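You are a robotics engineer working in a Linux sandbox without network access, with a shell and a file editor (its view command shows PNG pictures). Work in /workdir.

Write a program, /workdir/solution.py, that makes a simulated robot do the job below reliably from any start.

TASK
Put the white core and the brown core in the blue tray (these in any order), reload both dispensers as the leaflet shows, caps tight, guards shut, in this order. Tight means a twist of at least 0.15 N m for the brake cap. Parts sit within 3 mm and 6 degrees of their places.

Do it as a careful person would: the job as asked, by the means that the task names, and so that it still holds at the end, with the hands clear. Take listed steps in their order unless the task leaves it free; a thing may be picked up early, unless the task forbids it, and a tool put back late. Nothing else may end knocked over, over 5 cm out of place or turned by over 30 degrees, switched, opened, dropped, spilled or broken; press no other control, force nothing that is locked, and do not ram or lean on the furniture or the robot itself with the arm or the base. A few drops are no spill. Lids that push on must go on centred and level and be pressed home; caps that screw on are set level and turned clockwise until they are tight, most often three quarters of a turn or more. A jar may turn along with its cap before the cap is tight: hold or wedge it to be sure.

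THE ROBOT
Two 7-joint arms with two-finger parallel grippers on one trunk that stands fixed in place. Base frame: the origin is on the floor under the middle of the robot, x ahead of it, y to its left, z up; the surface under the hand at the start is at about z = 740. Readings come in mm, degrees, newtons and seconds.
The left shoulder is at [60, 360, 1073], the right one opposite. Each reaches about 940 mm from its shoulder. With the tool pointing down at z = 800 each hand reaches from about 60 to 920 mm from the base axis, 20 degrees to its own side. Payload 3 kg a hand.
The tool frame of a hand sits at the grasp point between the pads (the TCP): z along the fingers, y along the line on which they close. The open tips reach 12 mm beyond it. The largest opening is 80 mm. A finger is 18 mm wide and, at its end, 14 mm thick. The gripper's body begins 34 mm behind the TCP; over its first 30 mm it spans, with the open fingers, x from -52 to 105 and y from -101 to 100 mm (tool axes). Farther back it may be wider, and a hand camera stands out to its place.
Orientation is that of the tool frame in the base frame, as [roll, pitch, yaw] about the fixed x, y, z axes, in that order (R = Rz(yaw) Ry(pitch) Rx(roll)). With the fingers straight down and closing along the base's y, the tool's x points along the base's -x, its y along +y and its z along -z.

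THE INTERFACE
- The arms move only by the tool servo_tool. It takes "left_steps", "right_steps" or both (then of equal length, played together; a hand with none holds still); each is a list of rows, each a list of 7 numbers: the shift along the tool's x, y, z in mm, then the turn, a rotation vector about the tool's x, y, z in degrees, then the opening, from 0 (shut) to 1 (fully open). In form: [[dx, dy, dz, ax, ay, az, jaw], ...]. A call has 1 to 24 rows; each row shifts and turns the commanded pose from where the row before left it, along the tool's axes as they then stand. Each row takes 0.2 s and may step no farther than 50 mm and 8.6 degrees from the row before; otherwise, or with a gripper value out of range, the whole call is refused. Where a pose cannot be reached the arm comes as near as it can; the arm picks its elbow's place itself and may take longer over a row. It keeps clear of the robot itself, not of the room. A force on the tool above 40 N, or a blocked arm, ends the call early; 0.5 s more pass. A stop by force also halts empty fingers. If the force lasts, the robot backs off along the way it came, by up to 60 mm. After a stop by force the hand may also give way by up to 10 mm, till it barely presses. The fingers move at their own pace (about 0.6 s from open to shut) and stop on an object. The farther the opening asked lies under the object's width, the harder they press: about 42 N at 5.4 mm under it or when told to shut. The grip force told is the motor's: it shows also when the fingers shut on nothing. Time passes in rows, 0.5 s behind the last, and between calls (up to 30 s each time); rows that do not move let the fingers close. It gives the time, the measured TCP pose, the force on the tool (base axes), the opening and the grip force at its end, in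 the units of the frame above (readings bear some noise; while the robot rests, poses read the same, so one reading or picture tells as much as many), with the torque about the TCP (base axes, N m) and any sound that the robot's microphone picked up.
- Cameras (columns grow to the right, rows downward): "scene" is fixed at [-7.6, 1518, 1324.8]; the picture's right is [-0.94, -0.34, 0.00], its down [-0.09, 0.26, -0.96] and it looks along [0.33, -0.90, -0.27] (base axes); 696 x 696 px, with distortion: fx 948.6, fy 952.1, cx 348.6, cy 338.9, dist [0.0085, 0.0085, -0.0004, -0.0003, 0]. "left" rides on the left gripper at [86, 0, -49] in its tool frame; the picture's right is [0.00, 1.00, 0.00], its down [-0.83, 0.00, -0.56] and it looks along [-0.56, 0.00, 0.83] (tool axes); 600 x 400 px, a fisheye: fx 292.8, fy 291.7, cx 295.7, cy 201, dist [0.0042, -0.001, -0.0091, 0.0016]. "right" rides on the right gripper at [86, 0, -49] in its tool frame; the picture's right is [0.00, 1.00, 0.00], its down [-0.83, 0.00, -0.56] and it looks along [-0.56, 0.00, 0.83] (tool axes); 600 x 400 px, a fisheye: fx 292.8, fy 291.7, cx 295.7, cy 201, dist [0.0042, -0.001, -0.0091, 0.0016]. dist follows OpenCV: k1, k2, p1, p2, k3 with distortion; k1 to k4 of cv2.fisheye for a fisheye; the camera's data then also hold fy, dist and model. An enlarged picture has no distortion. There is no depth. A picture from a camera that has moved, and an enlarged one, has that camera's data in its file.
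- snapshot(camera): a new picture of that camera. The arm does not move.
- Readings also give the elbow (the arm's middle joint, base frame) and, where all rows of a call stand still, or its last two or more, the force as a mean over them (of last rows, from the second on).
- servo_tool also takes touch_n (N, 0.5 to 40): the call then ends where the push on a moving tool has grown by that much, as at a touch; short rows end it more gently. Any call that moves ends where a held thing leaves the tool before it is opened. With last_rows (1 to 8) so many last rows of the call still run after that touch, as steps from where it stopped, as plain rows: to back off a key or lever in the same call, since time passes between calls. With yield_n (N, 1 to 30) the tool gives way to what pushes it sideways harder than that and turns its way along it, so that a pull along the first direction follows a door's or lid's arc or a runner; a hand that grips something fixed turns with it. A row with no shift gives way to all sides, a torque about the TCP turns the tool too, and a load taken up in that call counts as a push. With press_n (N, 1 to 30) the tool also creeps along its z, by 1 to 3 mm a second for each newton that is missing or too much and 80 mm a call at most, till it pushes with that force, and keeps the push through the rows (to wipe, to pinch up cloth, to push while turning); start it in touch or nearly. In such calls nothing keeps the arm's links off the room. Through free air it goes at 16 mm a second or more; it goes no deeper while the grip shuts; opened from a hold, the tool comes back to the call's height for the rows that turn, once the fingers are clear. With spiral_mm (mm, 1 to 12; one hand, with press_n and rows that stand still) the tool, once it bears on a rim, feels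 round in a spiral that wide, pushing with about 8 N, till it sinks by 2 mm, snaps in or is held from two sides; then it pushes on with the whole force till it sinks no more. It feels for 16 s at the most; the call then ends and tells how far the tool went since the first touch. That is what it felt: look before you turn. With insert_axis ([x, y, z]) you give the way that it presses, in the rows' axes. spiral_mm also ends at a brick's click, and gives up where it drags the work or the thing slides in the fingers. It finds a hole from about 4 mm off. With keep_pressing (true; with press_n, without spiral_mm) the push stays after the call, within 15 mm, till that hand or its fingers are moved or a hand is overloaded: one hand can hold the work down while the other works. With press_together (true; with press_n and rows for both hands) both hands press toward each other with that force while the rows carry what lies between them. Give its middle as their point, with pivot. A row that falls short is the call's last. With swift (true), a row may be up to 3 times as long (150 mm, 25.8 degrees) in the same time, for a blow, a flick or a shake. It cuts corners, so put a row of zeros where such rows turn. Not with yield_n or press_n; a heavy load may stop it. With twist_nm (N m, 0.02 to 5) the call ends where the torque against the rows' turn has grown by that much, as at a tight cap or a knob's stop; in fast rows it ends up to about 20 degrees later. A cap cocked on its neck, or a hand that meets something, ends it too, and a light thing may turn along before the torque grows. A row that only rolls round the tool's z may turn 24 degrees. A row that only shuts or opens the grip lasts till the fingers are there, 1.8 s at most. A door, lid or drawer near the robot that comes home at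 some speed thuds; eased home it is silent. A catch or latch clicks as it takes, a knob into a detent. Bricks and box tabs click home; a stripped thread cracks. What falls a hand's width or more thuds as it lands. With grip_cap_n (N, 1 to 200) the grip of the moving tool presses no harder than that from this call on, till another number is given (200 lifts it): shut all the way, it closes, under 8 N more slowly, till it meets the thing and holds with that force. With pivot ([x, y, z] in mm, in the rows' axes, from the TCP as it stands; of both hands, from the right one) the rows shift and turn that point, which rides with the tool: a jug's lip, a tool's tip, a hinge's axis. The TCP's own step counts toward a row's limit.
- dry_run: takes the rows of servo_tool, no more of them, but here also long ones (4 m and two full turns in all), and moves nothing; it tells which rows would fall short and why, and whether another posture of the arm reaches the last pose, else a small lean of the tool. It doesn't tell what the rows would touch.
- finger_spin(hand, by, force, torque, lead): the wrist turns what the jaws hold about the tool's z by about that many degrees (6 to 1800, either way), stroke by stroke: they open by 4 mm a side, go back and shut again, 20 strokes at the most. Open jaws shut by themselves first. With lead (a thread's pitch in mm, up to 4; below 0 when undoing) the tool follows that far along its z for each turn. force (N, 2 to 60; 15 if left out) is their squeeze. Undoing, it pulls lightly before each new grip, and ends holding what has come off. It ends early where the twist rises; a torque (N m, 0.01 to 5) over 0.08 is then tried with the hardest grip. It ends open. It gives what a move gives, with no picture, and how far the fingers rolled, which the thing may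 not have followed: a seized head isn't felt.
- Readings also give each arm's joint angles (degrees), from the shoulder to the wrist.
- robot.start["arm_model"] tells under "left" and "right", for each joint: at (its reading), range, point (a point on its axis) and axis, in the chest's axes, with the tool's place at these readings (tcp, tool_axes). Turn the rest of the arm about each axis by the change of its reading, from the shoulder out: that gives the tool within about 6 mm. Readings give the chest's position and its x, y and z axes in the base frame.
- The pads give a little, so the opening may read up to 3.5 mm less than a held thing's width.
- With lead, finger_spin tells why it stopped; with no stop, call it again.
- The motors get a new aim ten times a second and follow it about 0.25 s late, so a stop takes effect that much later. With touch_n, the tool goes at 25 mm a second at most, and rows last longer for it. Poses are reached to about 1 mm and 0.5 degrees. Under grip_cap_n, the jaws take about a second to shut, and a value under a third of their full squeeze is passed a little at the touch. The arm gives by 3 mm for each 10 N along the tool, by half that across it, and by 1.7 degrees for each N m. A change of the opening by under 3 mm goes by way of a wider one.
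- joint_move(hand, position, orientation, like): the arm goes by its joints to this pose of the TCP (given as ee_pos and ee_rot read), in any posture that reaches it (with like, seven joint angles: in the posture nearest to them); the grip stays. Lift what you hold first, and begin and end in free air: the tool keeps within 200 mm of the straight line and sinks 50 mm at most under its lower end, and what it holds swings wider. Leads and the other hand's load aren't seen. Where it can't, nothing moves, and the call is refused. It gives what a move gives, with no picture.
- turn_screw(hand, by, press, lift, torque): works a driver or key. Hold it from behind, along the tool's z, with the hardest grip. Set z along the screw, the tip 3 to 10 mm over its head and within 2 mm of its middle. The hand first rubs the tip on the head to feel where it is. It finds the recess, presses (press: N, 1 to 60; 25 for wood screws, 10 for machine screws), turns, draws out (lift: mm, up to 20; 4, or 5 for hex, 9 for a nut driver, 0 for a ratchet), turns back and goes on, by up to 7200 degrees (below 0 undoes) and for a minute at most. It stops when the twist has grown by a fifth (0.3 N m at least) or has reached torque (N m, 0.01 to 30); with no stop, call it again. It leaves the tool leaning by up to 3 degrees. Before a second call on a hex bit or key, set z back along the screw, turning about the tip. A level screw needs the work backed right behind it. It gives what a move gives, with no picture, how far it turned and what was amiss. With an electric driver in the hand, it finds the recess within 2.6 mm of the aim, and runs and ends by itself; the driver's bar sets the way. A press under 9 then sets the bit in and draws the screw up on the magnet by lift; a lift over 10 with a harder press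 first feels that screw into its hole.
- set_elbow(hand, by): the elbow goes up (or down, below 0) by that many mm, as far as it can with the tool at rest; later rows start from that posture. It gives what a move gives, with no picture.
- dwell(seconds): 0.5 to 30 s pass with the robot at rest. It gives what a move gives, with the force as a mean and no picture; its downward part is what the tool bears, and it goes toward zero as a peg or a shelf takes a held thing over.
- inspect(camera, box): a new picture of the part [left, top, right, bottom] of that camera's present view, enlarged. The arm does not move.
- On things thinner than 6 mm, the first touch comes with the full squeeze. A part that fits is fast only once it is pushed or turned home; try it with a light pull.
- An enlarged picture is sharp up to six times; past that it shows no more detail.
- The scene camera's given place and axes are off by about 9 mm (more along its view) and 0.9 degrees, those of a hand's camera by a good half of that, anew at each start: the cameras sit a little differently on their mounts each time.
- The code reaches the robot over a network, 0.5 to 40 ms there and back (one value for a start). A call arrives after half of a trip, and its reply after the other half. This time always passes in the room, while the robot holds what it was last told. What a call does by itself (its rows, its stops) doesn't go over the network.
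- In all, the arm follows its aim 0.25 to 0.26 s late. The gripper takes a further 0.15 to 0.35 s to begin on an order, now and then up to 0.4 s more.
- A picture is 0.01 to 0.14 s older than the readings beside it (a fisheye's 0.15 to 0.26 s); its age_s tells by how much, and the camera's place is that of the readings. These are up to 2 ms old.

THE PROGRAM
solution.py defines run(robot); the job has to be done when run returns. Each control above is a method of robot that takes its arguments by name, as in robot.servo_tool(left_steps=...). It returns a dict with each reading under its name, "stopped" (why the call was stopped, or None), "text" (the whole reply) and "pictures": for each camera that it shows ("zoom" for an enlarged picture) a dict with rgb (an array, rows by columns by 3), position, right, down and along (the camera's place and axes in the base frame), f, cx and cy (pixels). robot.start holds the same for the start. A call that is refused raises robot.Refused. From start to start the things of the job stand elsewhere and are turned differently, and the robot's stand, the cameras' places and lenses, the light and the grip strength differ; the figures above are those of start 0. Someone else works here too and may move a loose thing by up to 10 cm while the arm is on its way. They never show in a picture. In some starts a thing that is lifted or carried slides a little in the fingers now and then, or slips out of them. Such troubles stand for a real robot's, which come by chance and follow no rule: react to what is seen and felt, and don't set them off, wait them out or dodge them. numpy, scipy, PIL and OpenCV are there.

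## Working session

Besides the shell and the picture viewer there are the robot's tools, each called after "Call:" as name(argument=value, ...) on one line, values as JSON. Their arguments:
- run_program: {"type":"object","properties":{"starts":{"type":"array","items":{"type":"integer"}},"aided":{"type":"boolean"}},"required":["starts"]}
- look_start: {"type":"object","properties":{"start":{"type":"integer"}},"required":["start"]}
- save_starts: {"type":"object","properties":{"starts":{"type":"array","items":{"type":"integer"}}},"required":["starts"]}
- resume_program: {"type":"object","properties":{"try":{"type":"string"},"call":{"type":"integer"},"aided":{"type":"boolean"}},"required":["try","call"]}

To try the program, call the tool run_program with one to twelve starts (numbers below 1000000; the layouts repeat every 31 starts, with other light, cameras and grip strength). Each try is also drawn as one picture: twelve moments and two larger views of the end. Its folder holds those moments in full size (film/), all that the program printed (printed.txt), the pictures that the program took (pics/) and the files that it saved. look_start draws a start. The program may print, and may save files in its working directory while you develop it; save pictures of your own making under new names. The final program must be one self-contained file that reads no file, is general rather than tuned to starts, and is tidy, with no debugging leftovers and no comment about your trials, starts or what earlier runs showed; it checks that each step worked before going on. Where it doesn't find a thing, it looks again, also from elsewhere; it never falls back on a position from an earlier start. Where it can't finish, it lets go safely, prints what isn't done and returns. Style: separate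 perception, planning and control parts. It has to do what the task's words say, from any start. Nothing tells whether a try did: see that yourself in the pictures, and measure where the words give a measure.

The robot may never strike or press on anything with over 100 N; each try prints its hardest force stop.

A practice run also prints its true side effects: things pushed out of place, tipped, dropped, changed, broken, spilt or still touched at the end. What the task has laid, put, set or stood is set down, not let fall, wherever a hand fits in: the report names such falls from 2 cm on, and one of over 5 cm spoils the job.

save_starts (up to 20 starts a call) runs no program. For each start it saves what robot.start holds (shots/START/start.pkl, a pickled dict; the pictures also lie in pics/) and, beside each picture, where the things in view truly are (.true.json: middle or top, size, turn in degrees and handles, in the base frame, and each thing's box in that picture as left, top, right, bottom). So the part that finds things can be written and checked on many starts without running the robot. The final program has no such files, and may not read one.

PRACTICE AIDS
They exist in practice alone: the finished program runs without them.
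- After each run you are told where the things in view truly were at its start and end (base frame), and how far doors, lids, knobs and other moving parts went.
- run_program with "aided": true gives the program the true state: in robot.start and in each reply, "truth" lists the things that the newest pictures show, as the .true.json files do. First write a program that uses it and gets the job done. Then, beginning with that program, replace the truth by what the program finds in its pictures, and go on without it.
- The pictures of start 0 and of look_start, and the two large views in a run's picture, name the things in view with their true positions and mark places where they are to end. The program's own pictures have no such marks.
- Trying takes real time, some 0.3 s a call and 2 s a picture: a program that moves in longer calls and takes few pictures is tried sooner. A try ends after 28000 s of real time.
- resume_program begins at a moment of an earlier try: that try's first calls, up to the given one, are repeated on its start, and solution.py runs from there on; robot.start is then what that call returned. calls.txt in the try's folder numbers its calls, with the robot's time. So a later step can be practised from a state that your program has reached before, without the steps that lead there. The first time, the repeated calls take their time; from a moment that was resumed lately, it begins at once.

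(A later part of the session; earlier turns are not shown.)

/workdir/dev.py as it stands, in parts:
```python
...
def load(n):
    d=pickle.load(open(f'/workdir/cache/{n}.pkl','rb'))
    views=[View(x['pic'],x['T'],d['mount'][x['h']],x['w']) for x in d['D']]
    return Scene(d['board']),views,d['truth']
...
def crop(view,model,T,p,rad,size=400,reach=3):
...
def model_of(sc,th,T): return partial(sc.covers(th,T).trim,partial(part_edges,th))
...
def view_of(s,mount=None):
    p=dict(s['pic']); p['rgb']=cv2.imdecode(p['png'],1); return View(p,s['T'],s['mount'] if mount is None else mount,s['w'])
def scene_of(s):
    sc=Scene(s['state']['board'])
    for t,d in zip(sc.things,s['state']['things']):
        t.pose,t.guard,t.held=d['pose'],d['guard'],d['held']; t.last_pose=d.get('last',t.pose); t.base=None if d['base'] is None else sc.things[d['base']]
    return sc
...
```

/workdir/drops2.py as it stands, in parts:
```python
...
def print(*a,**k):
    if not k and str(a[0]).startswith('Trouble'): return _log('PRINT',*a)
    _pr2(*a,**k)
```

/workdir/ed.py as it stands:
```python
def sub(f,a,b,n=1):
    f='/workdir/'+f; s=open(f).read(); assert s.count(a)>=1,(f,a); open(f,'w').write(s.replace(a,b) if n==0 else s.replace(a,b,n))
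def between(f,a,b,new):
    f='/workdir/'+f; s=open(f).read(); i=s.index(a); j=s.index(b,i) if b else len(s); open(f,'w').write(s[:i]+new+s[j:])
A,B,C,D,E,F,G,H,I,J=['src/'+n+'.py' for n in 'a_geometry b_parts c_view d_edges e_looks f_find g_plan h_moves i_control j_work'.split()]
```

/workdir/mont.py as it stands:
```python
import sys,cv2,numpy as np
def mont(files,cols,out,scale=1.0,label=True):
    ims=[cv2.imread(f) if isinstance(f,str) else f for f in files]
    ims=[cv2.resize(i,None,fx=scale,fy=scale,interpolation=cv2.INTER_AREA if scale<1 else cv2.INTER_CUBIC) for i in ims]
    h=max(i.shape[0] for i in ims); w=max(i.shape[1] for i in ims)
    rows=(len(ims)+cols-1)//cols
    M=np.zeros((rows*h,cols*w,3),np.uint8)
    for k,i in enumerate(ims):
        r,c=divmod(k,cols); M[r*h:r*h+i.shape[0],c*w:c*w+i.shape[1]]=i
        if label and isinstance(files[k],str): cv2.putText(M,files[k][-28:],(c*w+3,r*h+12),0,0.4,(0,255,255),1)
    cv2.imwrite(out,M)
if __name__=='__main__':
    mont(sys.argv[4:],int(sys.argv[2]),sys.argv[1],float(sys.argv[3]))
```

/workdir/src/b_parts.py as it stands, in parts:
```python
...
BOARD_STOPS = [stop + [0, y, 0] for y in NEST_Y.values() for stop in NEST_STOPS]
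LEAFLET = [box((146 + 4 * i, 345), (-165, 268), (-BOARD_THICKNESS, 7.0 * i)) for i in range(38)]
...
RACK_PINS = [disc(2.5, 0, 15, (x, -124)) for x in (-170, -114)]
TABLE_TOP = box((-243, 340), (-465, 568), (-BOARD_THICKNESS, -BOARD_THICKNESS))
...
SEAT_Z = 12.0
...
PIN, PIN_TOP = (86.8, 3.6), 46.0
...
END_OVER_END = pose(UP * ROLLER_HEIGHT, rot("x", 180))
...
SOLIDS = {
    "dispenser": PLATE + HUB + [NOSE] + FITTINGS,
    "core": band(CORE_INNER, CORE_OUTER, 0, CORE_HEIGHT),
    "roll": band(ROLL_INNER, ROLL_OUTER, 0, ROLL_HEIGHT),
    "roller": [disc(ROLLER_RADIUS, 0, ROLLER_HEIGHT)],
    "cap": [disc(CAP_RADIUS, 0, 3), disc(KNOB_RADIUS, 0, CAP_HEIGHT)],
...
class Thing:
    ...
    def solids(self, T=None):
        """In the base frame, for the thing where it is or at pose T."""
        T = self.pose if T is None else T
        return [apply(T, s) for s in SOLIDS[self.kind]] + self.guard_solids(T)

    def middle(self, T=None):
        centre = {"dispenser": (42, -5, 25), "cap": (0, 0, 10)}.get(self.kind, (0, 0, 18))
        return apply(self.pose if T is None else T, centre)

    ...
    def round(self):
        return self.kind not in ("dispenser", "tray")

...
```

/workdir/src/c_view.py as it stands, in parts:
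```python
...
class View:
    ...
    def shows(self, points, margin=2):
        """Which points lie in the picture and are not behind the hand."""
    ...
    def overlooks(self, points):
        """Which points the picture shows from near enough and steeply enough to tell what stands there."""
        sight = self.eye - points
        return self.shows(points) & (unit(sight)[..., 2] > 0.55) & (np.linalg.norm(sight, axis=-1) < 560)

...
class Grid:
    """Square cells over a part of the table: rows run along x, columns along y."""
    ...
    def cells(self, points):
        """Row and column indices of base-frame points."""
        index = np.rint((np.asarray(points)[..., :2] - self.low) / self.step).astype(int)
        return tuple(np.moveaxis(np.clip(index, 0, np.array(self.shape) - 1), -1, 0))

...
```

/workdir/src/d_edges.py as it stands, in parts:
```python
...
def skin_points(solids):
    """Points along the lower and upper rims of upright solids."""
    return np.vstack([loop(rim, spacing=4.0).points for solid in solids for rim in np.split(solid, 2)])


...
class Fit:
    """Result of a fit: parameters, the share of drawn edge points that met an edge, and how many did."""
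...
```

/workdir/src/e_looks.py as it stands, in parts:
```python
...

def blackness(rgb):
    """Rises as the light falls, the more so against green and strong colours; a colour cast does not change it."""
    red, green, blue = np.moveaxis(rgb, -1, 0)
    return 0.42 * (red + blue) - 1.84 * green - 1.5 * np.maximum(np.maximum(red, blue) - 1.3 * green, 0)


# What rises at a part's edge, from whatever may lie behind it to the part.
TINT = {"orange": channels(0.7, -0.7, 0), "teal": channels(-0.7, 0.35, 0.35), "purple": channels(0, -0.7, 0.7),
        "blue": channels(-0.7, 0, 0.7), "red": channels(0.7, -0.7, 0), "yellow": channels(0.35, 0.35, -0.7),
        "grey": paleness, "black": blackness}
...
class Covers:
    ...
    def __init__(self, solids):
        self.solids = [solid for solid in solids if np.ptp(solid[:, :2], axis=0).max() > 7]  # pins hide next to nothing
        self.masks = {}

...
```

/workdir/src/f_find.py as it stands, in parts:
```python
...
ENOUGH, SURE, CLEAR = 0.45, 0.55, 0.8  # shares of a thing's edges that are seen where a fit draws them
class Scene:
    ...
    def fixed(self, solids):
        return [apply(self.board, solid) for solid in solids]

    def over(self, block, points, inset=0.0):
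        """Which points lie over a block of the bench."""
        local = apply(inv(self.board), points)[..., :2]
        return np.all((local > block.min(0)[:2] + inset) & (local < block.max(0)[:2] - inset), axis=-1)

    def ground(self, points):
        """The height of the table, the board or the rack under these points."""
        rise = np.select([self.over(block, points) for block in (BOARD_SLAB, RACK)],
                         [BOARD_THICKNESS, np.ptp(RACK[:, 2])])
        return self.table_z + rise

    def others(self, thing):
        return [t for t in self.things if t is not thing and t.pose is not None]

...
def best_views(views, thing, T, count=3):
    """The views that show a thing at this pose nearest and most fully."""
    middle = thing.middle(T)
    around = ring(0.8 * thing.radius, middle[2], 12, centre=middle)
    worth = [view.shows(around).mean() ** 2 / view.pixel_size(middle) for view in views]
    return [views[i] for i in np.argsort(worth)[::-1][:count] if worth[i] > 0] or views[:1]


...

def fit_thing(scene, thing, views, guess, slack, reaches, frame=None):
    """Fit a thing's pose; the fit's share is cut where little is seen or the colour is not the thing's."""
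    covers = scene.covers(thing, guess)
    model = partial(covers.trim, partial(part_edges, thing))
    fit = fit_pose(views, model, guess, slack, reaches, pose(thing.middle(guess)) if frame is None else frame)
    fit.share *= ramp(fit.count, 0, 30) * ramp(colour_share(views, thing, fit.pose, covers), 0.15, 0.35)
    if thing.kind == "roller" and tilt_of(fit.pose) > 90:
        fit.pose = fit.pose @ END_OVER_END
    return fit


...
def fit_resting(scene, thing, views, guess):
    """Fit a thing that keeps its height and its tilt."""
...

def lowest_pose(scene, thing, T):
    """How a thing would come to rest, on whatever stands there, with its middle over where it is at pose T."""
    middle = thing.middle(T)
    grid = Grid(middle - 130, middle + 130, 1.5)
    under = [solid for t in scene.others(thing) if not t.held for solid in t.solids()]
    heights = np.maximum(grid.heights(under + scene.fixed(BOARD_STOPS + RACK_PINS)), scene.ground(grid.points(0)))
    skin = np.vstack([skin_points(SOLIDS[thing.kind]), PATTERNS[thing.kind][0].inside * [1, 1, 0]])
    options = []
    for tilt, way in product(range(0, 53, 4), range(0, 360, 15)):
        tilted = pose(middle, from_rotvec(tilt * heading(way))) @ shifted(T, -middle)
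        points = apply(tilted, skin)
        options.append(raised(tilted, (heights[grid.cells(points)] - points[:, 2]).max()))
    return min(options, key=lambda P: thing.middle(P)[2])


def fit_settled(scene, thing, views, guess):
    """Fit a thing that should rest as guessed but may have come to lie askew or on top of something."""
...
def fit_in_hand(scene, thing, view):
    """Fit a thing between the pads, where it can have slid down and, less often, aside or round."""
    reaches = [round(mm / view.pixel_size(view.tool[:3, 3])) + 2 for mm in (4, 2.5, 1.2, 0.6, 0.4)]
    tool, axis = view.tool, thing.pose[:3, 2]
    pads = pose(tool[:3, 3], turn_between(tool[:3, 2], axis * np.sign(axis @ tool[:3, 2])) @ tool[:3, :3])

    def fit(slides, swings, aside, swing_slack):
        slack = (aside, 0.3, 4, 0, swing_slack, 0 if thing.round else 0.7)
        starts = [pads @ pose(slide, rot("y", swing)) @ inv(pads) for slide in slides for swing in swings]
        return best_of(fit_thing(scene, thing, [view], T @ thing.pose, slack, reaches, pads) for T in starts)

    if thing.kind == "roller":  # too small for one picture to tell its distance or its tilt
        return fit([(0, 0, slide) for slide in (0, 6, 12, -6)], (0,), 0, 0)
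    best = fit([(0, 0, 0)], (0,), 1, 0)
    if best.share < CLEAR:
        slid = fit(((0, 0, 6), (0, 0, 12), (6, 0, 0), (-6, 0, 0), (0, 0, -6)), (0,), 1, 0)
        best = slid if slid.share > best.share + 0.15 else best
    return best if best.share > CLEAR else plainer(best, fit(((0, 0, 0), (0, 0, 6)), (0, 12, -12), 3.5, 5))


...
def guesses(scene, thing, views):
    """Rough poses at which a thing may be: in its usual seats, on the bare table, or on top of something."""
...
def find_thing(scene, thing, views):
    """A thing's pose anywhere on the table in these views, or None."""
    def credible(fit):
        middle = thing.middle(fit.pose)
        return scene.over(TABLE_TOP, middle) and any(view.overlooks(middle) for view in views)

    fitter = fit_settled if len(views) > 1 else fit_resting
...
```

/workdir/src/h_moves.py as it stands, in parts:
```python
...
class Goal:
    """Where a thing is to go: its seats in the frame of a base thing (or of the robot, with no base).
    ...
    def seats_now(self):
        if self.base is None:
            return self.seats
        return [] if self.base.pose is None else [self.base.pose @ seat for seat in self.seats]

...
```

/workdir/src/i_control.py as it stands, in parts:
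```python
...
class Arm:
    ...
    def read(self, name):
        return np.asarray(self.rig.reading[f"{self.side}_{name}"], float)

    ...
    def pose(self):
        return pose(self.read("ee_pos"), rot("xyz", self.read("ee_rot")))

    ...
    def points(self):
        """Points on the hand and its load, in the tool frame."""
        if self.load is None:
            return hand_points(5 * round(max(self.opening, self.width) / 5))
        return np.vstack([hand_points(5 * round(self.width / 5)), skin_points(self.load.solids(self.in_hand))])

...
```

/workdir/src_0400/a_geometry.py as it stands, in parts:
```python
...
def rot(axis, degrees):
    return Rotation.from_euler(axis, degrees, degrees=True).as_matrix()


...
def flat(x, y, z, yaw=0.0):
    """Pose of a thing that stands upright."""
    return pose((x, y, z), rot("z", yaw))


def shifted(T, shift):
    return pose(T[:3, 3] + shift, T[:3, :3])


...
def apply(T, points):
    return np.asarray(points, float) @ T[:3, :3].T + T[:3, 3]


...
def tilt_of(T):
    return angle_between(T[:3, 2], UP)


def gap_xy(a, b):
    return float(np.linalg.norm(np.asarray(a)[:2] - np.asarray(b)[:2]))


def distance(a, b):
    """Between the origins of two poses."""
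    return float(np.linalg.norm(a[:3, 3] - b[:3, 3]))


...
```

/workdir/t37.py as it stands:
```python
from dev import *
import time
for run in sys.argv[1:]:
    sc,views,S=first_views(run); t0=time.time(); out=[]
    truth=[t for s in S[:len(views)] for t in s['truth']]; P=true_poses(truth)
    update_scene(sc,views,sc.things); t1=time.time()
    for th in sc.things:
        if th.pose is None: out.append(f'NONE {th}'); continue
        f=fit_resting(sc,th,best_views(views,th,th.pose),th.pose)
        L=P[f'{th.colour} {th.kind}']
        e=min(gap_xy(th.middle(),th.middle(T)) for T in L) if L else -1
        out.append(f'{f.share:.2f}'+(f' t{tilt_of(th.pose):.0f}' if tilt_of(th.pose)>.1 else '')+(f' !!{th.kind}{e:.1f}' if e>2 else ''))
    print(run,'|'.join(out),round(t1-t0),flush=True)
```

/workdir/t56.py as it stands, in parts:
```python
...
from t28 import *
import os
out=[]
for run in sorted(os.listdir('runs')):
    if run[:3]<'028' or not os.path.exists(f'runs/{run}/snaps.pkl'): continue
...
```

```bash
cd /workdir && export OMP_NUM_THREADS=1 OPENBLAS_NUM_THREADS=1 && cat > t57.py <<'EOF'
from dev import *
import time,dev
D=pickle.load(open('cache/rollers.pk','rb'))
def case(o):
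    sc=scene_of(o['snaps'][-1]); return sc,[t for t in sc.rollers if t.pose is None][0],[view_of(s) for s in o['snaps']]
def true_pose(t): return pose(t['centre'],rot('z',t['yaw']+90)@rot('y',t['tilt']))@pose((0,0,-18))
if __name__=='__main__':
  for i,o in enumerate(D):
    if len(sys.argv)>1 and str(i) not in sys.argv[1:] and not (sys.argv[1]=='e' and i%2==0) and not (sys.argv[1]=='o' and i%2): continue
    sc,th,views=case(o); t0=time.time(); T=find_thing(sc,th,views); t=o['true']
    s=f"{i} {o['run'][:3]}/{o['run'][9:]}#{o['call']} {np.array(t['centre']).astype(int)} tilt {t['tilt']}"
    if T is None: print(s,'NONE',round(time.time()-t0),'s'); continue
    f=fit_thing(sc,th,views,T,(.1,.1,.1,.1,.1,.1),(3,)); e=th.middle(T)-t['centre']
    bad=np.linalg.norm(e)>2 or abs(tilt_of(T)-t['tilt'])>5
    print(s,'!!'*int(bad),e.round(1) if bad else '',round(tilt_of(T)),round(f.share,2),f.count,round(time.time()-t0),'s',flush=True)
EOF
(python t57.py e > o1.txt & python t57.py o > o2.txt; wait); sort -n o1.txt o2.txt
```

```text
0 028/0#172 [677   2 770] tilt 0 !! [-0.2 -1.  -1.8] 0 0.91 345 1 s
1 030/0#177 [562  32 748] tilt 90 NONE 7 s
2 030/15#261 [781 -82 781] tilt 0 !! [ -0.4   0.8 -10.6] 0 0.71 256 7 s
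3 030/2#224 [829 -80 781] tilt 0 NONE 7 s
4 030/21#191 [881 -80 781] tilt 0 !! [ -11.3 -422.7  -14.8] 43 0.62 47 6 s
5 030/30#264 [732 -81 781] tilt 180 !! [ -0.5   0.3 -10.6] 0 0.72 269 7 s
6 030/4#227 [630 -82 781] tilt 0 !! [-248.8  245.5   -8.7] 90 0.81 104 6 s
7 031/17#260 [801 173 764] tilt 82   81 0.96 330 2 s
8 031/17#276 [801 174 764] tilt 79 !! [ 0.4  0.4 -1.5] 84 0.95 347 1 s
9 031/4#229 [630 109 781] tilt 0 !! [  37.9 -386.2   -3.7] 86 0.74 100 6 s
10 033/2#257 [832 110 781] tilt 0 !! [ 13.    7.2 -11.1] 0 1.0 125 1 s
11 033/20#268 [780 159 781] tilt 0 !! [ -0.5  -0.2 -10.6] 0 0.74 273 7 s
12 033/21#234 [880 109 781] tilt 0 !! [-284.2  -78.2  -11.2] 82 0.76 61 6 s
13 033/4#249 [629 108 781] tilt 0 !! [ -0.3  -0.  -10.8] 0 0.75 276 7 s
14 033/5#291 [679  58 781] tilt 0 !! [  0.2   0.1 -10.7] 0 0.78 284 6 s
15 034/0#151 [562  32 748] tilt 90   90 0.86 254 1 s
16 037/12#327 [587 138 758] tilt 0   0 1.0 250 0 s
17 037/13#208 [312  63 758] tilt 0   0 0.95 356 0 s
18 037/15#340 [590   2 758] tilt 0   0 0.92 346 0 s
19 037/18#120 [ 407 -122  748] tilt 90   90 0.94 290 1 s
20 038/0#274 [562  32 748] tilt 90   90 0.87 256 1 s
21 038/0#297 [564  30 748] tilt 90 !! [4.7 0.3 0.5] 90 0.79 297 5 s
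22 038/1#284 [676 -71 770] tilt 0   0 1.0 375 0 s
23 038/1#333 [764  53 760] tilt 90   90 0.97 345 1 s
24 038/10#165 [702  25 770] tilt 0   0 1.0 375 0 s
25 038/10#186 [700  25 770] tilt 0   0 1.0 375 0 s
26 038/10#305 [562 -72 755] tilt 65   63 0.89 333 2 s
27 038/19#214 [ 383 -159  748] tilt 90 !! [ 26.4 243.9   0.3] 90 0.78 26 7 s
28 038/19#261 [ 377 -159  748] tilt 90 !! [-1.   5.3  0.3] 90 0.69 188 8 s
29 038/22#186 [610 -70 770] tilt 0   0 0.89 334 0 s
30 038/23#243 [729 -59 765] tilt 108 !! [ 0.4  0.5 -3.9] 90 0.79 295 6 s
31 038/24#228 [712   1 770] tilt 0   0 1.0 370 0 s
32 038/26#121 [619 -49 770] tilt 0   0 0.98 369 0 s
33 038/26#211 [689   9 760] tilt 90   90 0.98 368 1 s
34 038/26#598 [730  33 789] tilt 20 !! [  55.5 -360.3  -30.9] 0 0.68 49 7 s
35 038/26#655 [730 109 781] tilt 0 !! [ 154.5 -588.2  -21.4] 55 0.8 45 6 s
36 038/7#212 [782 140 770] tilt 0   0 1.0 375 0 s
37 038/9#138 [745  58 760] tilt 90   90 0.99 352 1 s
38 038/9#413 [776 107 783] tilt 6 !! [  -4.6 -379.9  -34.3] 90 0.62 71 5 s
39 038/9#446 [781 109 781] tilt 0 NONE 5 s
```

```bash
cd /workdir && export OMP_NUM_THREADS=1 OPENBLAS_NUM_THREADS=1 && cat > t58.py <<'EOF'
from t57 import *
ims=[]
for i in (1,15,20,21,28,30,34,35,38,39):
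    o=D[i]; sc,th,views=case(o); T=true_pose(o['true'])
    ims.append(np.hstack([crop(v,lambda T,v:[],T,np.array(o['true']['centre']),40,250) for v in views]))
cv2.imwrite('v/a.png',np.vstack([np.hstack(ims[i:i+2]) for i in range(0,len(ims),2)]))
EOF
python t58.py
```

```text
(no output)
```

View /workdir/v/a.png

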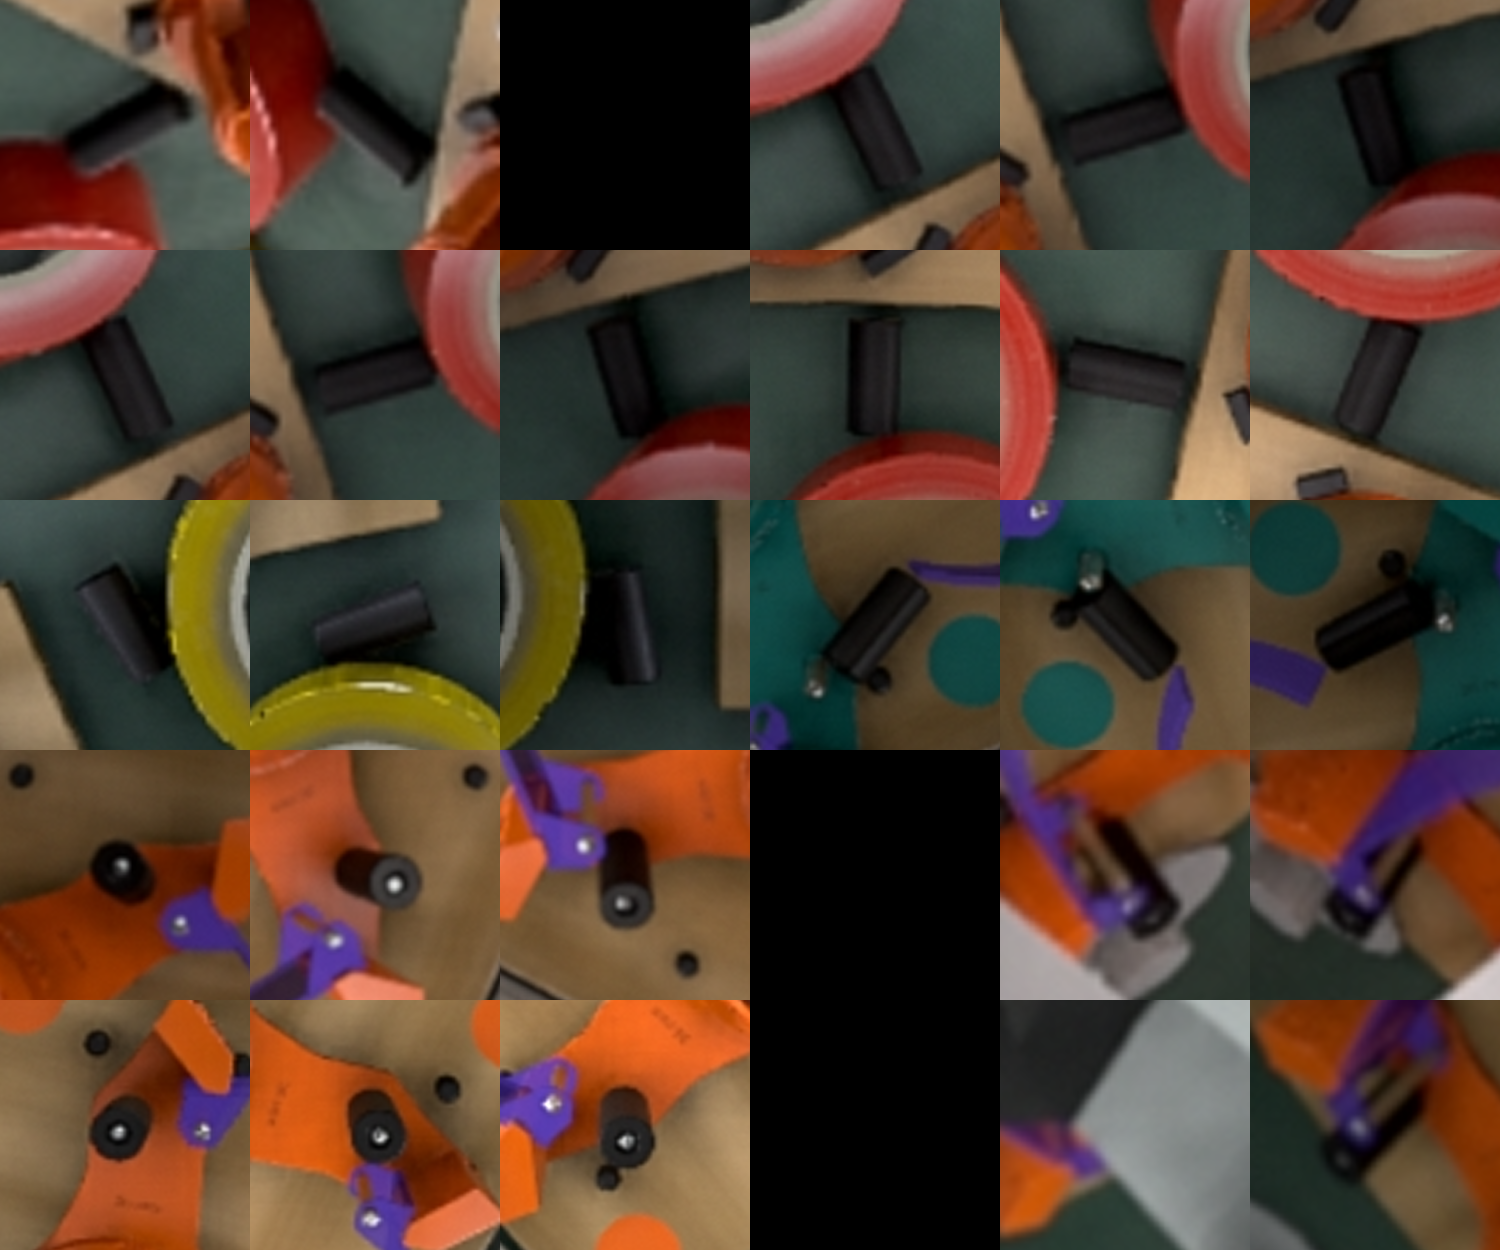

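```bash
cd /workdir && export OMP_NUM_THREADS=1 OPENBLAS_NUM_THREADS=1 && cat > t59.py <<'EOF'
from t57 import *
def mk(kg,floor=0,kd=1.0,clip=False):
    def cue(rgb):
        r,g,b=np.moveaxis(rgb,-1,0); gr=g-(r+b)/2
        if clip: gr=np.maximum(gr,0)
        return -kd*g-(1-kd)*np.maximum(g-floor,0)-kg*gr-1.5*np.maximum(np.maximum(r,b)-1.3*g,0)
    return cue
CUES={'old':blackness,'g2':mk(2),'g3':mk(3),'g4':mk(4),'f60 .5 g2':mk(2,60,.5),'f60 .3 g2':mk(2,60,.3),'f60 .3 g3':mk(3,60,.3),'f60 .5 g3':mk(3,60,.5),'f60 .3 g3 c':mk(3,60,.3,True),'f60 .1 g3':mk(3,60,.1)}
idx=(1,15,19,20,21,27,28,23,33,37,16,17,18,22,24,29,32)
C={i:case(D[i]) for i in idx}
for name in list(CUES)[int(sys.argv[1])::2]:
    TINT['black']=CUES[name]; rng=np.random.default_rng(0); out=[]; sh=[]; E=[]
    for i in idx:
        sc,th,views=C[i]; t=D[i]['true']; T=true_pose(t); es=[]
        vs=[v for v in views if v.shows(np.array(t['centre']))]
        for V in [vs,vs]+[[v] for v in vs]:
            g=pose(th.middle(T)+[*rng.uniform(-3,3,2),0],rot('z',rng.uniform(-7,7)))@shifted(T,-th.middle(T))
            f=fit_resting(sc,th,V,g); es.append(gap_xy(th.middle(f.pose),t['centre'])); sh.append(f.share)
        out.append(f'{max(es[:2]):.1f}/{max(es[2:]):.1f}'); E+=es
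    print(f'{name:12}',' '.join(out),'share',round(np.mean(sh),2),'mean',round(np.mean(E),2),'>2:',np.sum(np.array(E)>2),flush=True)
EOF
(python t59.py 0 > o1.txt & python t59.py 1 > o2.txt; wait); cat o1.txt o2.txt
```

```text
old          0.1/2.2 0.8/1.1 0.1/0.3 0.6/0.9 4.7/4.8 6.0/6.0 5.4/6.5 0.3/0.6 0.4/0.5 0.5/0.9 0.3/0.5 0.1/0.6 0.4/0.7 0.8/1.0 0.5/0.9 0.6/0.9 0.8/1.2 share 0.91 mean 1.29 >2: 14
g3           0.6/2.5 0.8/1.0 0.2/0.4 0.4/0.8 0.7/2.2 5.9/5.7 0.6/0.9 0.3/0.5 0.4/0.5 0.5/0.9 0.3/0.5 0.1/0.6 0.4/0.7 0.8/1.0 0.5/0.8 0.7/1.0 0.8/1.1 share 0.95 mean 0.72 >2: 4
f60 .5 g2    0.5/1.6 0.7/1.0 0.2/0.4 0.4/0.8 0.7/4.9 5.7/0.8 0.5/0.8 0.3/0.5 0.3/0.4 0.5/0.7 0.2/0.5 0.3/0.7 0.4/0.7 0.8/0.9 0.5/0.8 0.6/0.8 0.6/0.6 share 0.93 mean 0.66 >2: 2
f60 .3 g3    0.7/1.3 0.7/0.9 0.3/0.4 0.4/0.8 0.7/1.4 0.2/0.5 0.3/0.7 0.3/0.5 0.4/0.8 0.6/0.9 0.2/0.5 0.4/0.8 0.5/0.7 0.8/1.1 0.5/0.9 0.9/1.1 0.3/0.8 share 0.94 mean 0.53 >2: 0
f60 .3 g3 c  1.3/1.3 0.7/1.0 0.3/0.4 0.4/0.8 0.6/0.6 0.2/0.5 0.3/0.8 0.4/0.5 0.3/0.6 0.5/0.9 0.2/0.5 0.4/0.8 0.5/0.8 0.8/1.0 0.5/0.9 0.8/0.9 0.6/0.9 share 0.94 mean 0.56 >2: 0
g2           0.4/2.4 0.8/1.0 0.1/0.3 0.5/0.8 0.7/4.8 6.0/5.8 5.4/6.3 0.3/0.6 0.4/0.5 0.5/0.9 0.3/0.5 0.1/0.6 0.4/0.7 0.8/1.0 0.5/0.8 0.6/1.0 0.8/1.1 share 0.94 mean 0.9 >2: 7
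g4           0.7/2.7 0.8/1.0 0.2/0.4 0.4/0.8 4.8/2.1 5.9/0.8 0.6/0.8 0.3/0.6 0.4/0.5 0.5/0.9 0.3/0.5 0.1/0.7 0.4/0.7 0.8/1.0 0.5/0.8 0.7/1.0 0.8/1.1 share 0.95 mean 0.7 >2: 4
f60 .3 g2    1.2/1.4 0.7/0.9 0.2/0.4 0.4/0.7 0.7/1.9 0.3/0.6 0.3/0.7 0.4/0.6 0.4/1.0 0.5/0.9 0.2/0.4 0.4/0.7 0.4/0.7 0.8/1.1 0.5/0.9 0.9/1.1 0.3/0.7 share 0.92 mean 0.56 >2: 0
f60 .5 g3    0.4/1.9 0.7/0.9 0.2/0.4 0.4/0.8 0.8/1.6 0.4/0.6 0.4/0.8 0.3/0.5 0.3/0.5 0.5/0.8 0.2/0.5 0.3/0.7 0.4/0.7 0.8/0.9 0.5/0.8 0.7/0.8 0.6/0.7 share 0.95 mean 0.54 >2: 0
f60 .1 g3    1.4/3.3 0.6/0.9 0.4/0.5 0.3/0.8 0.8/1.3 0.1/0.4 0.0/0.7 0.3/0.5 0.6/1.3 0.4/1.2 0.2/0.5 0.5/0.9 0.5/0.7 0.9/1.3 0.6/1.6 1.1/1.7 0.2/1.7 share 0.89 mean 0.64 >2: 1
```

```bash
cd /workdir && export OMP_NUM_THREADS=1 OPENBLAS_NUM_THREADS=1 && cat t49.py | head -40; cat > e55.py <<'EOF'
from ed import *
between(E,'def blackness(rgb):','# What rises at','''def blackness(rgb):
    """Rises as the light falls, the more so against green and strong colours; a sheen on black changes it little."""
    red, green, blue = np.moveaxis(rgb, -1, 0)
    light = green - 0.6 * np.minimum(green, 60)
    greenish, garish = np.maximum(green - (red + blue) / 2, -5), np.maximum(np.maximum(red, blue) - 1.3 * green, 0)
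    return -(light + 3 * greenish + 1.5 * garish)


''')
between(F,'def lowest_pose(','    skin = np.vstack','''def bed(scene, thing, T):
    """A grid about a thing at pose T, and the heights on it of what the thing could rest on."""
    grid = Grid(thing.middle(T) - 130, thing.middle(T) + 130, 1.5)
    under = [solid for t in scene.others(thing) if not t.held for solid in t.solids()]
    return grid, np.maximum(grid.heights(under + scene.fixed(BOARD_STOPS + RACK_PINS)), scene.ground(grid.points(0)))


def borne(scene, thing, T):
    """Whether a thing at this pose would be in a seat, or else neither float nor sink into anything."""
    if thing.goal and any(distance(T, seat) < 6 for seat in thing.goal.seats_now()):
        return True
    grid, heights = bed(scene, thing, T)
    skin = apply(T, skin_points(SOLIDS[thing.kind]))
    least, most = ((spread(heights, np.ones((5, 5)))[grid.cells(skin)] - skin[:, 2]).max()
                   for spread in (cv2.erode, cv2.dilate))
    return least < 3.5 and most > -5


def lowest_pose(scene, thing, T):
    """How a thing would come to rest, on whatever stands there, with its middle over where it is at pose T."""
    middle = thing.middle(T)
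    grid, heights = bed(scene, thing, T)
''')
sub(F,'''        return scene.over(TABLE_TOP, middle) and any(view.overlooks(middle) for view in views)
''','''        seen = fit.count > 130 and scene.over(TABLE_TOP, middle) and any(view.overlooks(middle) for view in views)
        return seen and (thing.kind != "roller" or borne(scene, thing, fit.pose))  # shadows can look like a roller
''')
EOF
python e55.py
python - <<'EOF'
from ed import *
sub('t57.py',"    sc=scene_of(o['snaps'][-1]); return","    sc=scene_of(o['snaps'][-1])\n    for r in sc.rollers:\n        if r.pose is None and o['true']['centre'][2]>778 and GOALS: r.goal=Goal('pin',min((d for d in sc.dispensers),key=lambda d:gap_xy(d.middle(d.last_pose),o['true']['centre'])),[flat(*PIN,SEAT_Z)],34,5)\n    return")
sub('t57.py',"def case(o):","import os\nGOALS=not os.environ.get('NOGOAL')\ndef case(o):")
EOF
(python t57.py e > o1.txt & python t57.py o > o2.txt; wait); sort -n o1.txt o2.txt | awk '{printf "%s; ", $0}' | sed 's/  */ /g'
```

```text
from t47 import *
for kind in sys.argv[1:]:
    R=[]
    for c,sc,th,v,t in cases(kind):
        a=fit_in_hand(sc,th,v)
        if a.pose is None: continue
        R.append([err(th,T,t,v) for T in (th.pose,a.pose)])
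        if np.abs(R[-1][1][:2]).max()>1.8 or a.share<.6: print(kind,c['run'],c['n'],'H'*c['hand'],c['k'],*R[-1],f'{a.share:.2f} {a.count} tilt',t['tilt'],round(tilt_of(th.pose)),round(tilt_of(a.pose)))
    R=np.array(R); print(kind,len(R),np.median(R,0).ravel(),np.percentile(np.abs(R),90,0).ravel())
0 028/0#172 [677 2 770] tilt 0 !! [ 0.2 -0.9 -1.8] 0 0.78 295 8 s; 1 030/0#177 [562 32 748] tilt 90 NONE 9 s; 2 030/15#261 [781 -82 781] tilt 0 0 0.96 348 0 s; 3 030/2#224 [829 -80 781] tilt 0 !! [-116.1 -381.6 -7.1] 77 0.69 141 9 s; 4 030/21#191 [881 -80 781] tilt 0 0 0.97 357 0 s; 5 030/30#264 [732 -81 781] tilt 180 !! [-0.5 0. 1.4] 0 0.99 370 0 s; 6 030/4#227 [630 -82 781] tilt 0 NONE 7 s; 7 031/17#260 [801 173 764] tilt 82 82 0.97 334 2 s; 8 031/17#276 [801 174 764] tilt 79 78 0.96 356 2 s; 9 031/4#229 [630 109 781] tilt 0 0 0.86 322 0 s; 10 033/2#257 [832 110 781] tilt 0 NONE 9 s; 11 033/20#268 [780 159 781] tilt 0 0 0.98 368 0 s; 12 033/21#234 [880 109 781] tilt 0 0 0.99 347 0 s; 13 033/4#249 [629 108 781] tilt 0 0 0.98 368 0 s; 14 033/5#291 [679 58 781] tilt 0 0 0.98 367 0 s; 15 034/0#151 [562 32 748] tilt 90 90 0.95 278 1 s; 16 037/12#327 [587 138 758] tilt 0 0 1.0 250 0 s; 17 037/13#208 [312 63 758] tilt 0 0 0.95 358 0 s; 18 037/15#340 [590 2 758] tilt 0 0 1.0 375 0 s; 19 037/18#120 [ 407 -122 748] tilt 90 90 0.94 289 1 s; 20 038/0#274 [562 32 748] tilt 90 90 0.97 282 1 s; 21 038/0#297 [564 30 748] tilt 90 90 0.9 297 1 s; 22 038/1#284 [676 -71 770] tilt 0 0 1.0 375 0 s; 23 038/1#333 [764 53 760] tilt 90 90 0.95 335 2 s; 24 038/10#165 [702 25 770] tilt 0 0 1.0 375 0 s; 25 038/10#186 [700 25 770] tilt 0 0 1.0 375 0 s; 26 038/10#305 [562 -72 755] tilt 65 NONE 5 s; 27 038/19#214 [ 383 -159 748] tilt 90 90 0.87 283 1 s; 28 038/19#261 [ 377 -159 748] tilt 90 90 0.86 288 1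 s; 29 038/22#186 [610 -70 770] tilt 0 0 0.81 305 0 s; 30 038/23#243 [729 -59 765] tilt 108 !! [ 0.1 -0.3 1.5] 75 0.84 311 2 s; 31 038/24#228 [712 1 770] tilt 0 0 0.88 324 0 s; 32 038/26#121 [619 -49 770] tilt 0 0 0.95 356 0 s; 33 038/26#211 [689 9 760] tilt 90 90 0.98 367 1 s; 34 038/26#598 [730 33 789] tilt 20 !! [ 2.9 2. 12. ] 13 0.63 177 6 s; 35 038/26#655 [730 109 781] tilt 0 NONE 7 s; 36 038/7#212 [782 140 770] tilt 0 0 1.0 375 0 s; 37 038/9#138 [745 58 760] tilt 90 90 0.99 353 1 s; 38 038/9#413 [776 107 783] tilt 6 NONE 7 s; 39 038/9#446 [781 109 781] tilt 0 NONE 7 s; 
```

```bash
cd /workdir && export OMP_NUM_THREADS=1 OPENBLAS_NUM_THREADS=1 && cat > t60.py <<'EOF'
from t57 import *
ims=[]
for i in map(int,sys.argv[1:]):
    o=D[i]; sc,th,views=case(o); best=None
    for g in guesses(sc,th,views):
        if gap_xy(th.middle(g),o['true']['centre'])>25: continue
        vs=best_views(views,th,g,4); f=fit_settled(sc,th,vs,g)
        print(i,th.middle(g).round(),round(tilt_of(g)),'->',(th.middle(f.pose)-o['true']['centre']).round(1),round(tilt_of(f.pose)),round(f.share,2),f.count,borne(sc,th,f.pose))
        if best is None or f.share>best.share: best=f
    T=best.pose if best else true_pose(o['true'])
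    ims.append(np.hstack([crop(v,model_of(sc,th,T),T,np.array(o['true']['centre']),35,250) for v in views]))
ims+=[ims[0]*0]*(len(ims)%2)
cv2.imwrite('v/a.png',np.vstack([np.hstack(ims[i:i+2]) for i in range(0,len(ims),2)]))
EOF
python t60.py 0 29 31 26 3 6 10 38
```

```text
0 [675.  -2. 768.] 0 -> [ 0.2 -0.9 -1.8] 0 0.78 295 True
0 [675.  -4. 759.] 90 -> [ -7.9  -6.6 -11.3] 90 0.32 121 True
0 [675.  -2. 768.] 0 -> [ 0.2 -0.9 -1.8] 0 0.78 295 True
0 [675.  -4. 759.] 90 -> [ -7.9  -6.6 -11.3] 90 0.32 121 True
29 [610. -70. 771.] 0 -> [-0.4 -0.6  0.6] 0 0.82 307 True
29 [602. -70. 761.] 90 -> [-4.6  2.3  2.3] 19 0.65 244 True
29 [610. -70. 771.] 0 -> [-0.4 -0.6  0.6] 0 0.82 307 True
29 [602. -70. 761.] 90 -> [-4.6  2.3  2.3] 19 0.65 244 True
31 [716.  -0. 770.] 0 -> [0.9 0.3 0.4] 0 0.88 324 True
31 [712.   2. 761.] 90 -> [11.5  0.  -9.1] 90 0.36 123 True
31 [716.   2. 770.] 0 -> [0.9 0.3 0.4] 0 0.88 324 True
26 [564. -72. 758.] 0 -> [1.1 1.  2.9] 0 0.27 103 True
26 [562. -70. 748.] 90 -> [ 0.6  0.3 -0.2] 86 0.89 326 False
26 [564. -72. 758.] 0 -> [1.1 1.  2.9] 0 0.27 103 True
26 [562. -70. 748.] 90 -> [ 0.6  0.3 -0.2] 86 0.89 326 False
3 [830. -79. 782.] 0 -> [-0.5 -0.1  1.1] 0 1.0 46 True
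6 [629. -82. 783.] 0 -> [  8.7 -15.3   1.7] 0 0.0 28 False
10 [832. 109. 782.] 0 -> [-0.3 -0.1  0.9] 0 1.0 125 True
38 [776. 108. 784.] 6 -> [-0.1  0.3  1. ] 6 0.0 332 True
38 [787. 118. 770.] 0 -> [ 14.4  15.  -12.6] 0 0.35 123 True
38 [777. 106. 770.] 0 -> [ -0.3  -0.3 -12.6] 0 0.0 202 False
```

View /workdir/v/a.png

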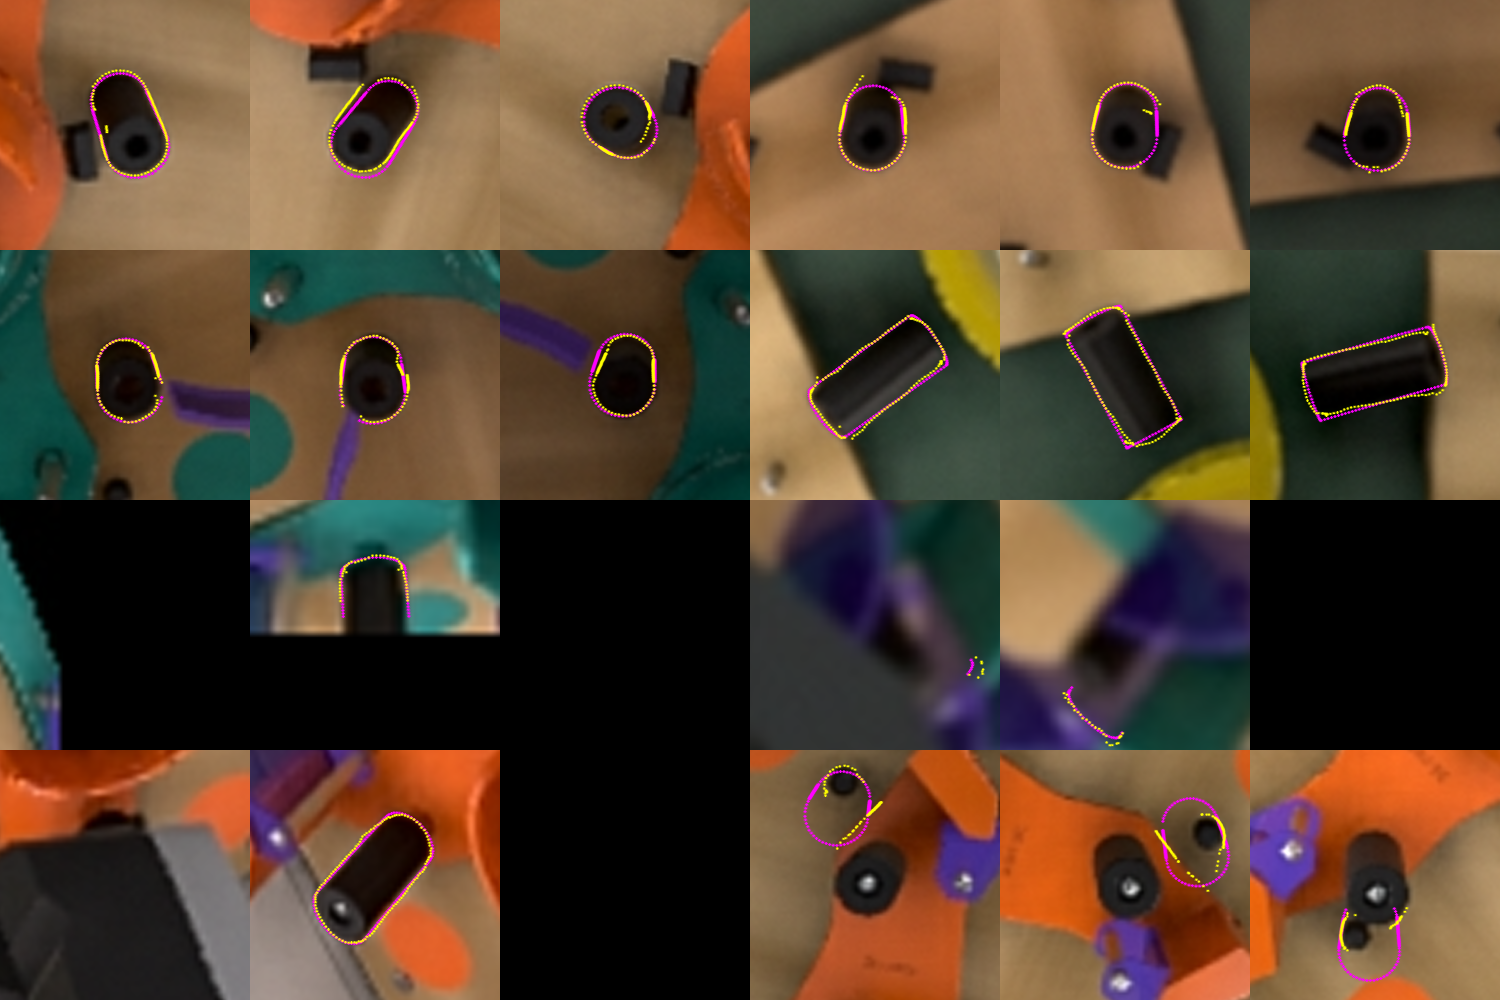

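```bash
cd /workdir && export OMP_NUM_THREADS=1 OPENBLAS_NUM_THREADS=1 && cat > e56.py <<'EOF'
from ed import *
s=open(F).read()
i=s.index('def bed('); j=s.index('def lowest_pose(')
block=s[i:j]; s=s[:i]+s[j:]
k=s.index('def fit_thing(')
open(F,'w').write(s[:k]+block+s[k:])
sub(F,'''        seen = fit.count > 130 and scene.over(TABLE_TOP, middle) and any(view.overlooks(middle) for view in views)
        return seen and (thing.kind != "roller" or borne(scene, thing, fit.pose))  # shadows can look like a roller
''','''        return fit.count > 130 and scene.over(TABLE_TOP, middle) and any(view.overlooks(middle) for view in views)
''')
sub(F,'''    if thing.kind == "roller" and tilt_of(fit.pose) > 90:
        fit.pose = fit.pose @ END_OVER_END
''','''    if thing.kind == "roller":
        fit.pose = fit.pose @ END_OVER_END if tilt_of(fit.pose) > 90 else fit.pose
        fit.share *= 1.0 if thing.held or borne(scene, thing, fit.pose) else 0.6  # shadows can look like one
''')
sub(D,'x','x') if 0 else None
sub(E,'''        self.solids = [solid for solid in solids if np.ptp(solid[:, :2], axis=0).max() > 7]  # pins hide next to nothing
''','''        self.solids = [s for s in solids if np.ptp(s[:len(s) // 2], axis=0).max() > 7]  # pins hide next to nothing
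''')
EOF
python e56.py; cat > t61.py <<'EOF'
from t57 import *
for i,o in list(enumerate(D))[int(sys.argv[1])::2]:
    sc,th,views=case(o); c=o['true']['centre']; tb=fb=Fit(None,-1,0)
    for g in guesses(sc,th,views):
        f=fit_settled(sc,th,best_views(views,th,g,4),g); m=th.middle(f.pose)
        if not (f.count>130 and sc.over(TABLE_TOP,m) and any(v.overlooks(m) for v in views)): continue
        if gap_xy(m,c)<25:
            if tb.share<CLEAR: tb=max(tb,f,key=lambda f:f.share)
        else: fb=max(fb,f,key=lambda f:f.share)
    s=f'{i}:'
    if tb.pose is not None:
        e=np.linalg.norm(th.middle(tb.pose)-c); dt=tilt_of(tb.pose)-min(o['true']['tilt'],180-o['true']['tilt']); s+=f' T{tb.share:.2f}'+(f'(e{e:.1f} dt{dt:.0f})' if e>2 or abs(dt)>4 else '')
    if fb.share>0.45: s+=f' F{fb.share:.2f}/{fb.count}@{th.middle(fb.pose).astype(int)}t{tilt_of(fb.pose):.0f}'
    print(s,flush=True)
EOF
(python t61.py 0 > o1.txt & python t61.py 1 > o2.txt; wait); sort -n o1.txt o2.txt | awk '{printf "%s; ", $0}' | sed 's/  */ /g'
```

```text
0: T0.78(e2.0 dt0); 1:; 2: T0.96; 3: F0.68/141@[ 712 -461 773]t77; 4: T0.97 F0.60/182@[945 93 753]t80; 5: T0.99; 6:; 7: T0.97; 8: T0.96; 9: T0.86; 10:; 11: T0.98; 12: T0.99; 13: T0.98; 14: T0.98; 15: T0.94; 16: T1.00 F0.53/202@[ 771 -224 787]t74; 17: T0.95; 18: T1.00; 19: T0.95 F0.77/178@[693 142 754]t89; 20: T0.97; 21: T0.91; 22: T1.00; 23: T0.95; 24: T1.00; 25: T1.00 F0.59/141@[ 829 -220 780]t85; 26: T0.99; 27: T0.87; 28: T0.87 F0.53/132@[501 -70 759]t82; 29: T0.82 F0.60/220@[794 148 756]t89; 30: T0.84; 31: T0.88; 32: T0.95; 33: T0.98; 34: T0.50(e12.4 dt-7); 35:; 36: T1.00; 37: T0.99; 38: T0.98; 39:; 
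```

```bash
cd /workdir && export OMP_NUM_THREADS=1 OPENBLAS_NUM_THREADS=1 && python - <<'EOF'
from ed import *
sub(F,'''    under = [solid for t in scene.others(thing) if not t.held for solid in t.solids()]
    return grid, np.maximum(grid.heights(under + scene.fixed(BOARD_STOPS + RACK_PINS)), scene.ground(grid.points(0)))
''','''    loose = [solid for t in scene.others(thing) if not t.held for solid in t.solids()]
    heights = grid.heights(loose + scene.fixed(BOARD_STOPS + RACK_PINS + LEAFLET))
    return grid, np.maximum(heights, scene.ground(grid.points(0)))
''')
EOF
R=$(ls runs | grep "^03[0348]" ); echo $R | wc -w; (python t37.py $(echo "$R" | awk 'NR%2') > o1.txt & python t37.py $(echo "$R" | awk 'NR%2==0') > o2.txt; wait); cat o1.txt o2.txt | sort | sed 's/_start/\//; s/0\.\([0-9]\)/\1/g'
```

```text
42
Still running in the background as job /tmp/bash_jobs.1000/77a5da50936b (pid 10371).
```

```bash
cat /tmp/bash_jobs.1000/77a5da50936b/stdout; tail -3 /tmp/bash_jobs.1000/77a5da50936b/stderr
```

```text
42
030/0 77|86|93|90|92|99|95|92|95|97|98 t90 32
030/1 81|87|89|93|90|92|88|98|95|99|98 25
030/10 74|83|83|93|85|83|91|95|96|97|86 t90 32
030/15 79|80|73|95|84|89|95|92|93|95|91 26
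030/17 80|81|87|91|92|99|83|94|86|1.00|97 21
030/2 84|84|85|96|89|91|94|94|95|95|1.00 22
030/20 80|75|96|90|83|99|88|98|74|96|93 22
030/21 77|83|88|93|90|1.00|89|93|90|96|1.00 20
030/25 83|85|85|92|87|87|99|88|95|1.00|1.00 21
030/30 87|84|83|97|91|87|1.00|95|84|1.00|90 t69 24
030/4 73|92|83|94|86|84 t0|97|98|95|91|1.00 22
030/8 86|81|81|97|87|1.00|1.00|86|89|95|1.00 20
033/1 80|87|83|93|88|93|87|97|96|1.00|98 25
033/2 83|84|92|96|88|89|94|92|98|95|1.00 24
033/20 81|79|97|93|89|1.00|88|99|74|93|93 24
033/21 75|83|85|92|88|1.00|88|92|89|95|1.00 19
033/25 83|84|69|92|88|88|99|93|96|1.00|1.00 21
033/4 74|93|88|93|87|84 t0|98|94|90|91|1.00 25
033/5 82|84|88|96|91|94|86|94|91|91|96 21
033/6 85|85|81|92|89|83|99|1.00|93|1.00|1.00 23
033/7 83|95|85|90|90|81 t1|94|94|92|1.00|98 26
033/9 80|85|82|91|89|99|96|98|97|1.00|1.00 23
034/0 78|84|93|91|92|99|95|92|95|97|99 t90 26
034/14 86|81|87|92|89|98|99|92|92|1.00|95 24
034/17 79|82|88|92|88|99|84|94|87|96|1.00 23
034/2 83|84|89|96|90|91|95|92|97|94|1.00 22
034/20 78|75|94|92|85|1.00|90|98|74|94|92 31
034/3 83|83|81 !!tray3.8|96|87|99|93|90|95|1.00|1.00 25
034/30 87|85|87|96|91|88|1.00|89|79|99|90 t70 26
034/4 73|93|85|93|87|82 t0|98|96|88|91|1.00 30
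034/5 82|83|89|96|91|94|87|91|90|91|95 30
034/6 86|84|89|92|89|84|99|1.00|96|1.00|1.00 25
038/0 79|85|87|91|91|1.00|95|92|98|97|1.00 t90 35
038/1 81|86|88|93|86|93|87|94|97|1.00|98 29
038/10 74|79|92|93|85|82|91|96|95|97|84 t90 35
038/19 72|82|83|95|90|92|87|97|91|92|94 31
038/22 78|85|84|93|85|1.00|1.00|87|83|99|85 28
038/23 86|83|84|93|93|99|99|92|88|1.00|1.00 28
038/24 82|80|97|99|87|1.00|1.00|89|82|1.00|NONE the black roller 30
038/26 86|84|83|89|87|92|1.00|97|94|1.00|98 27
038/7 81|81|86|90|88|86|94|1.00|90|1.00|99 27
038/9 81|86|81|90|88|99|93|96|98|1.00|99 25
```

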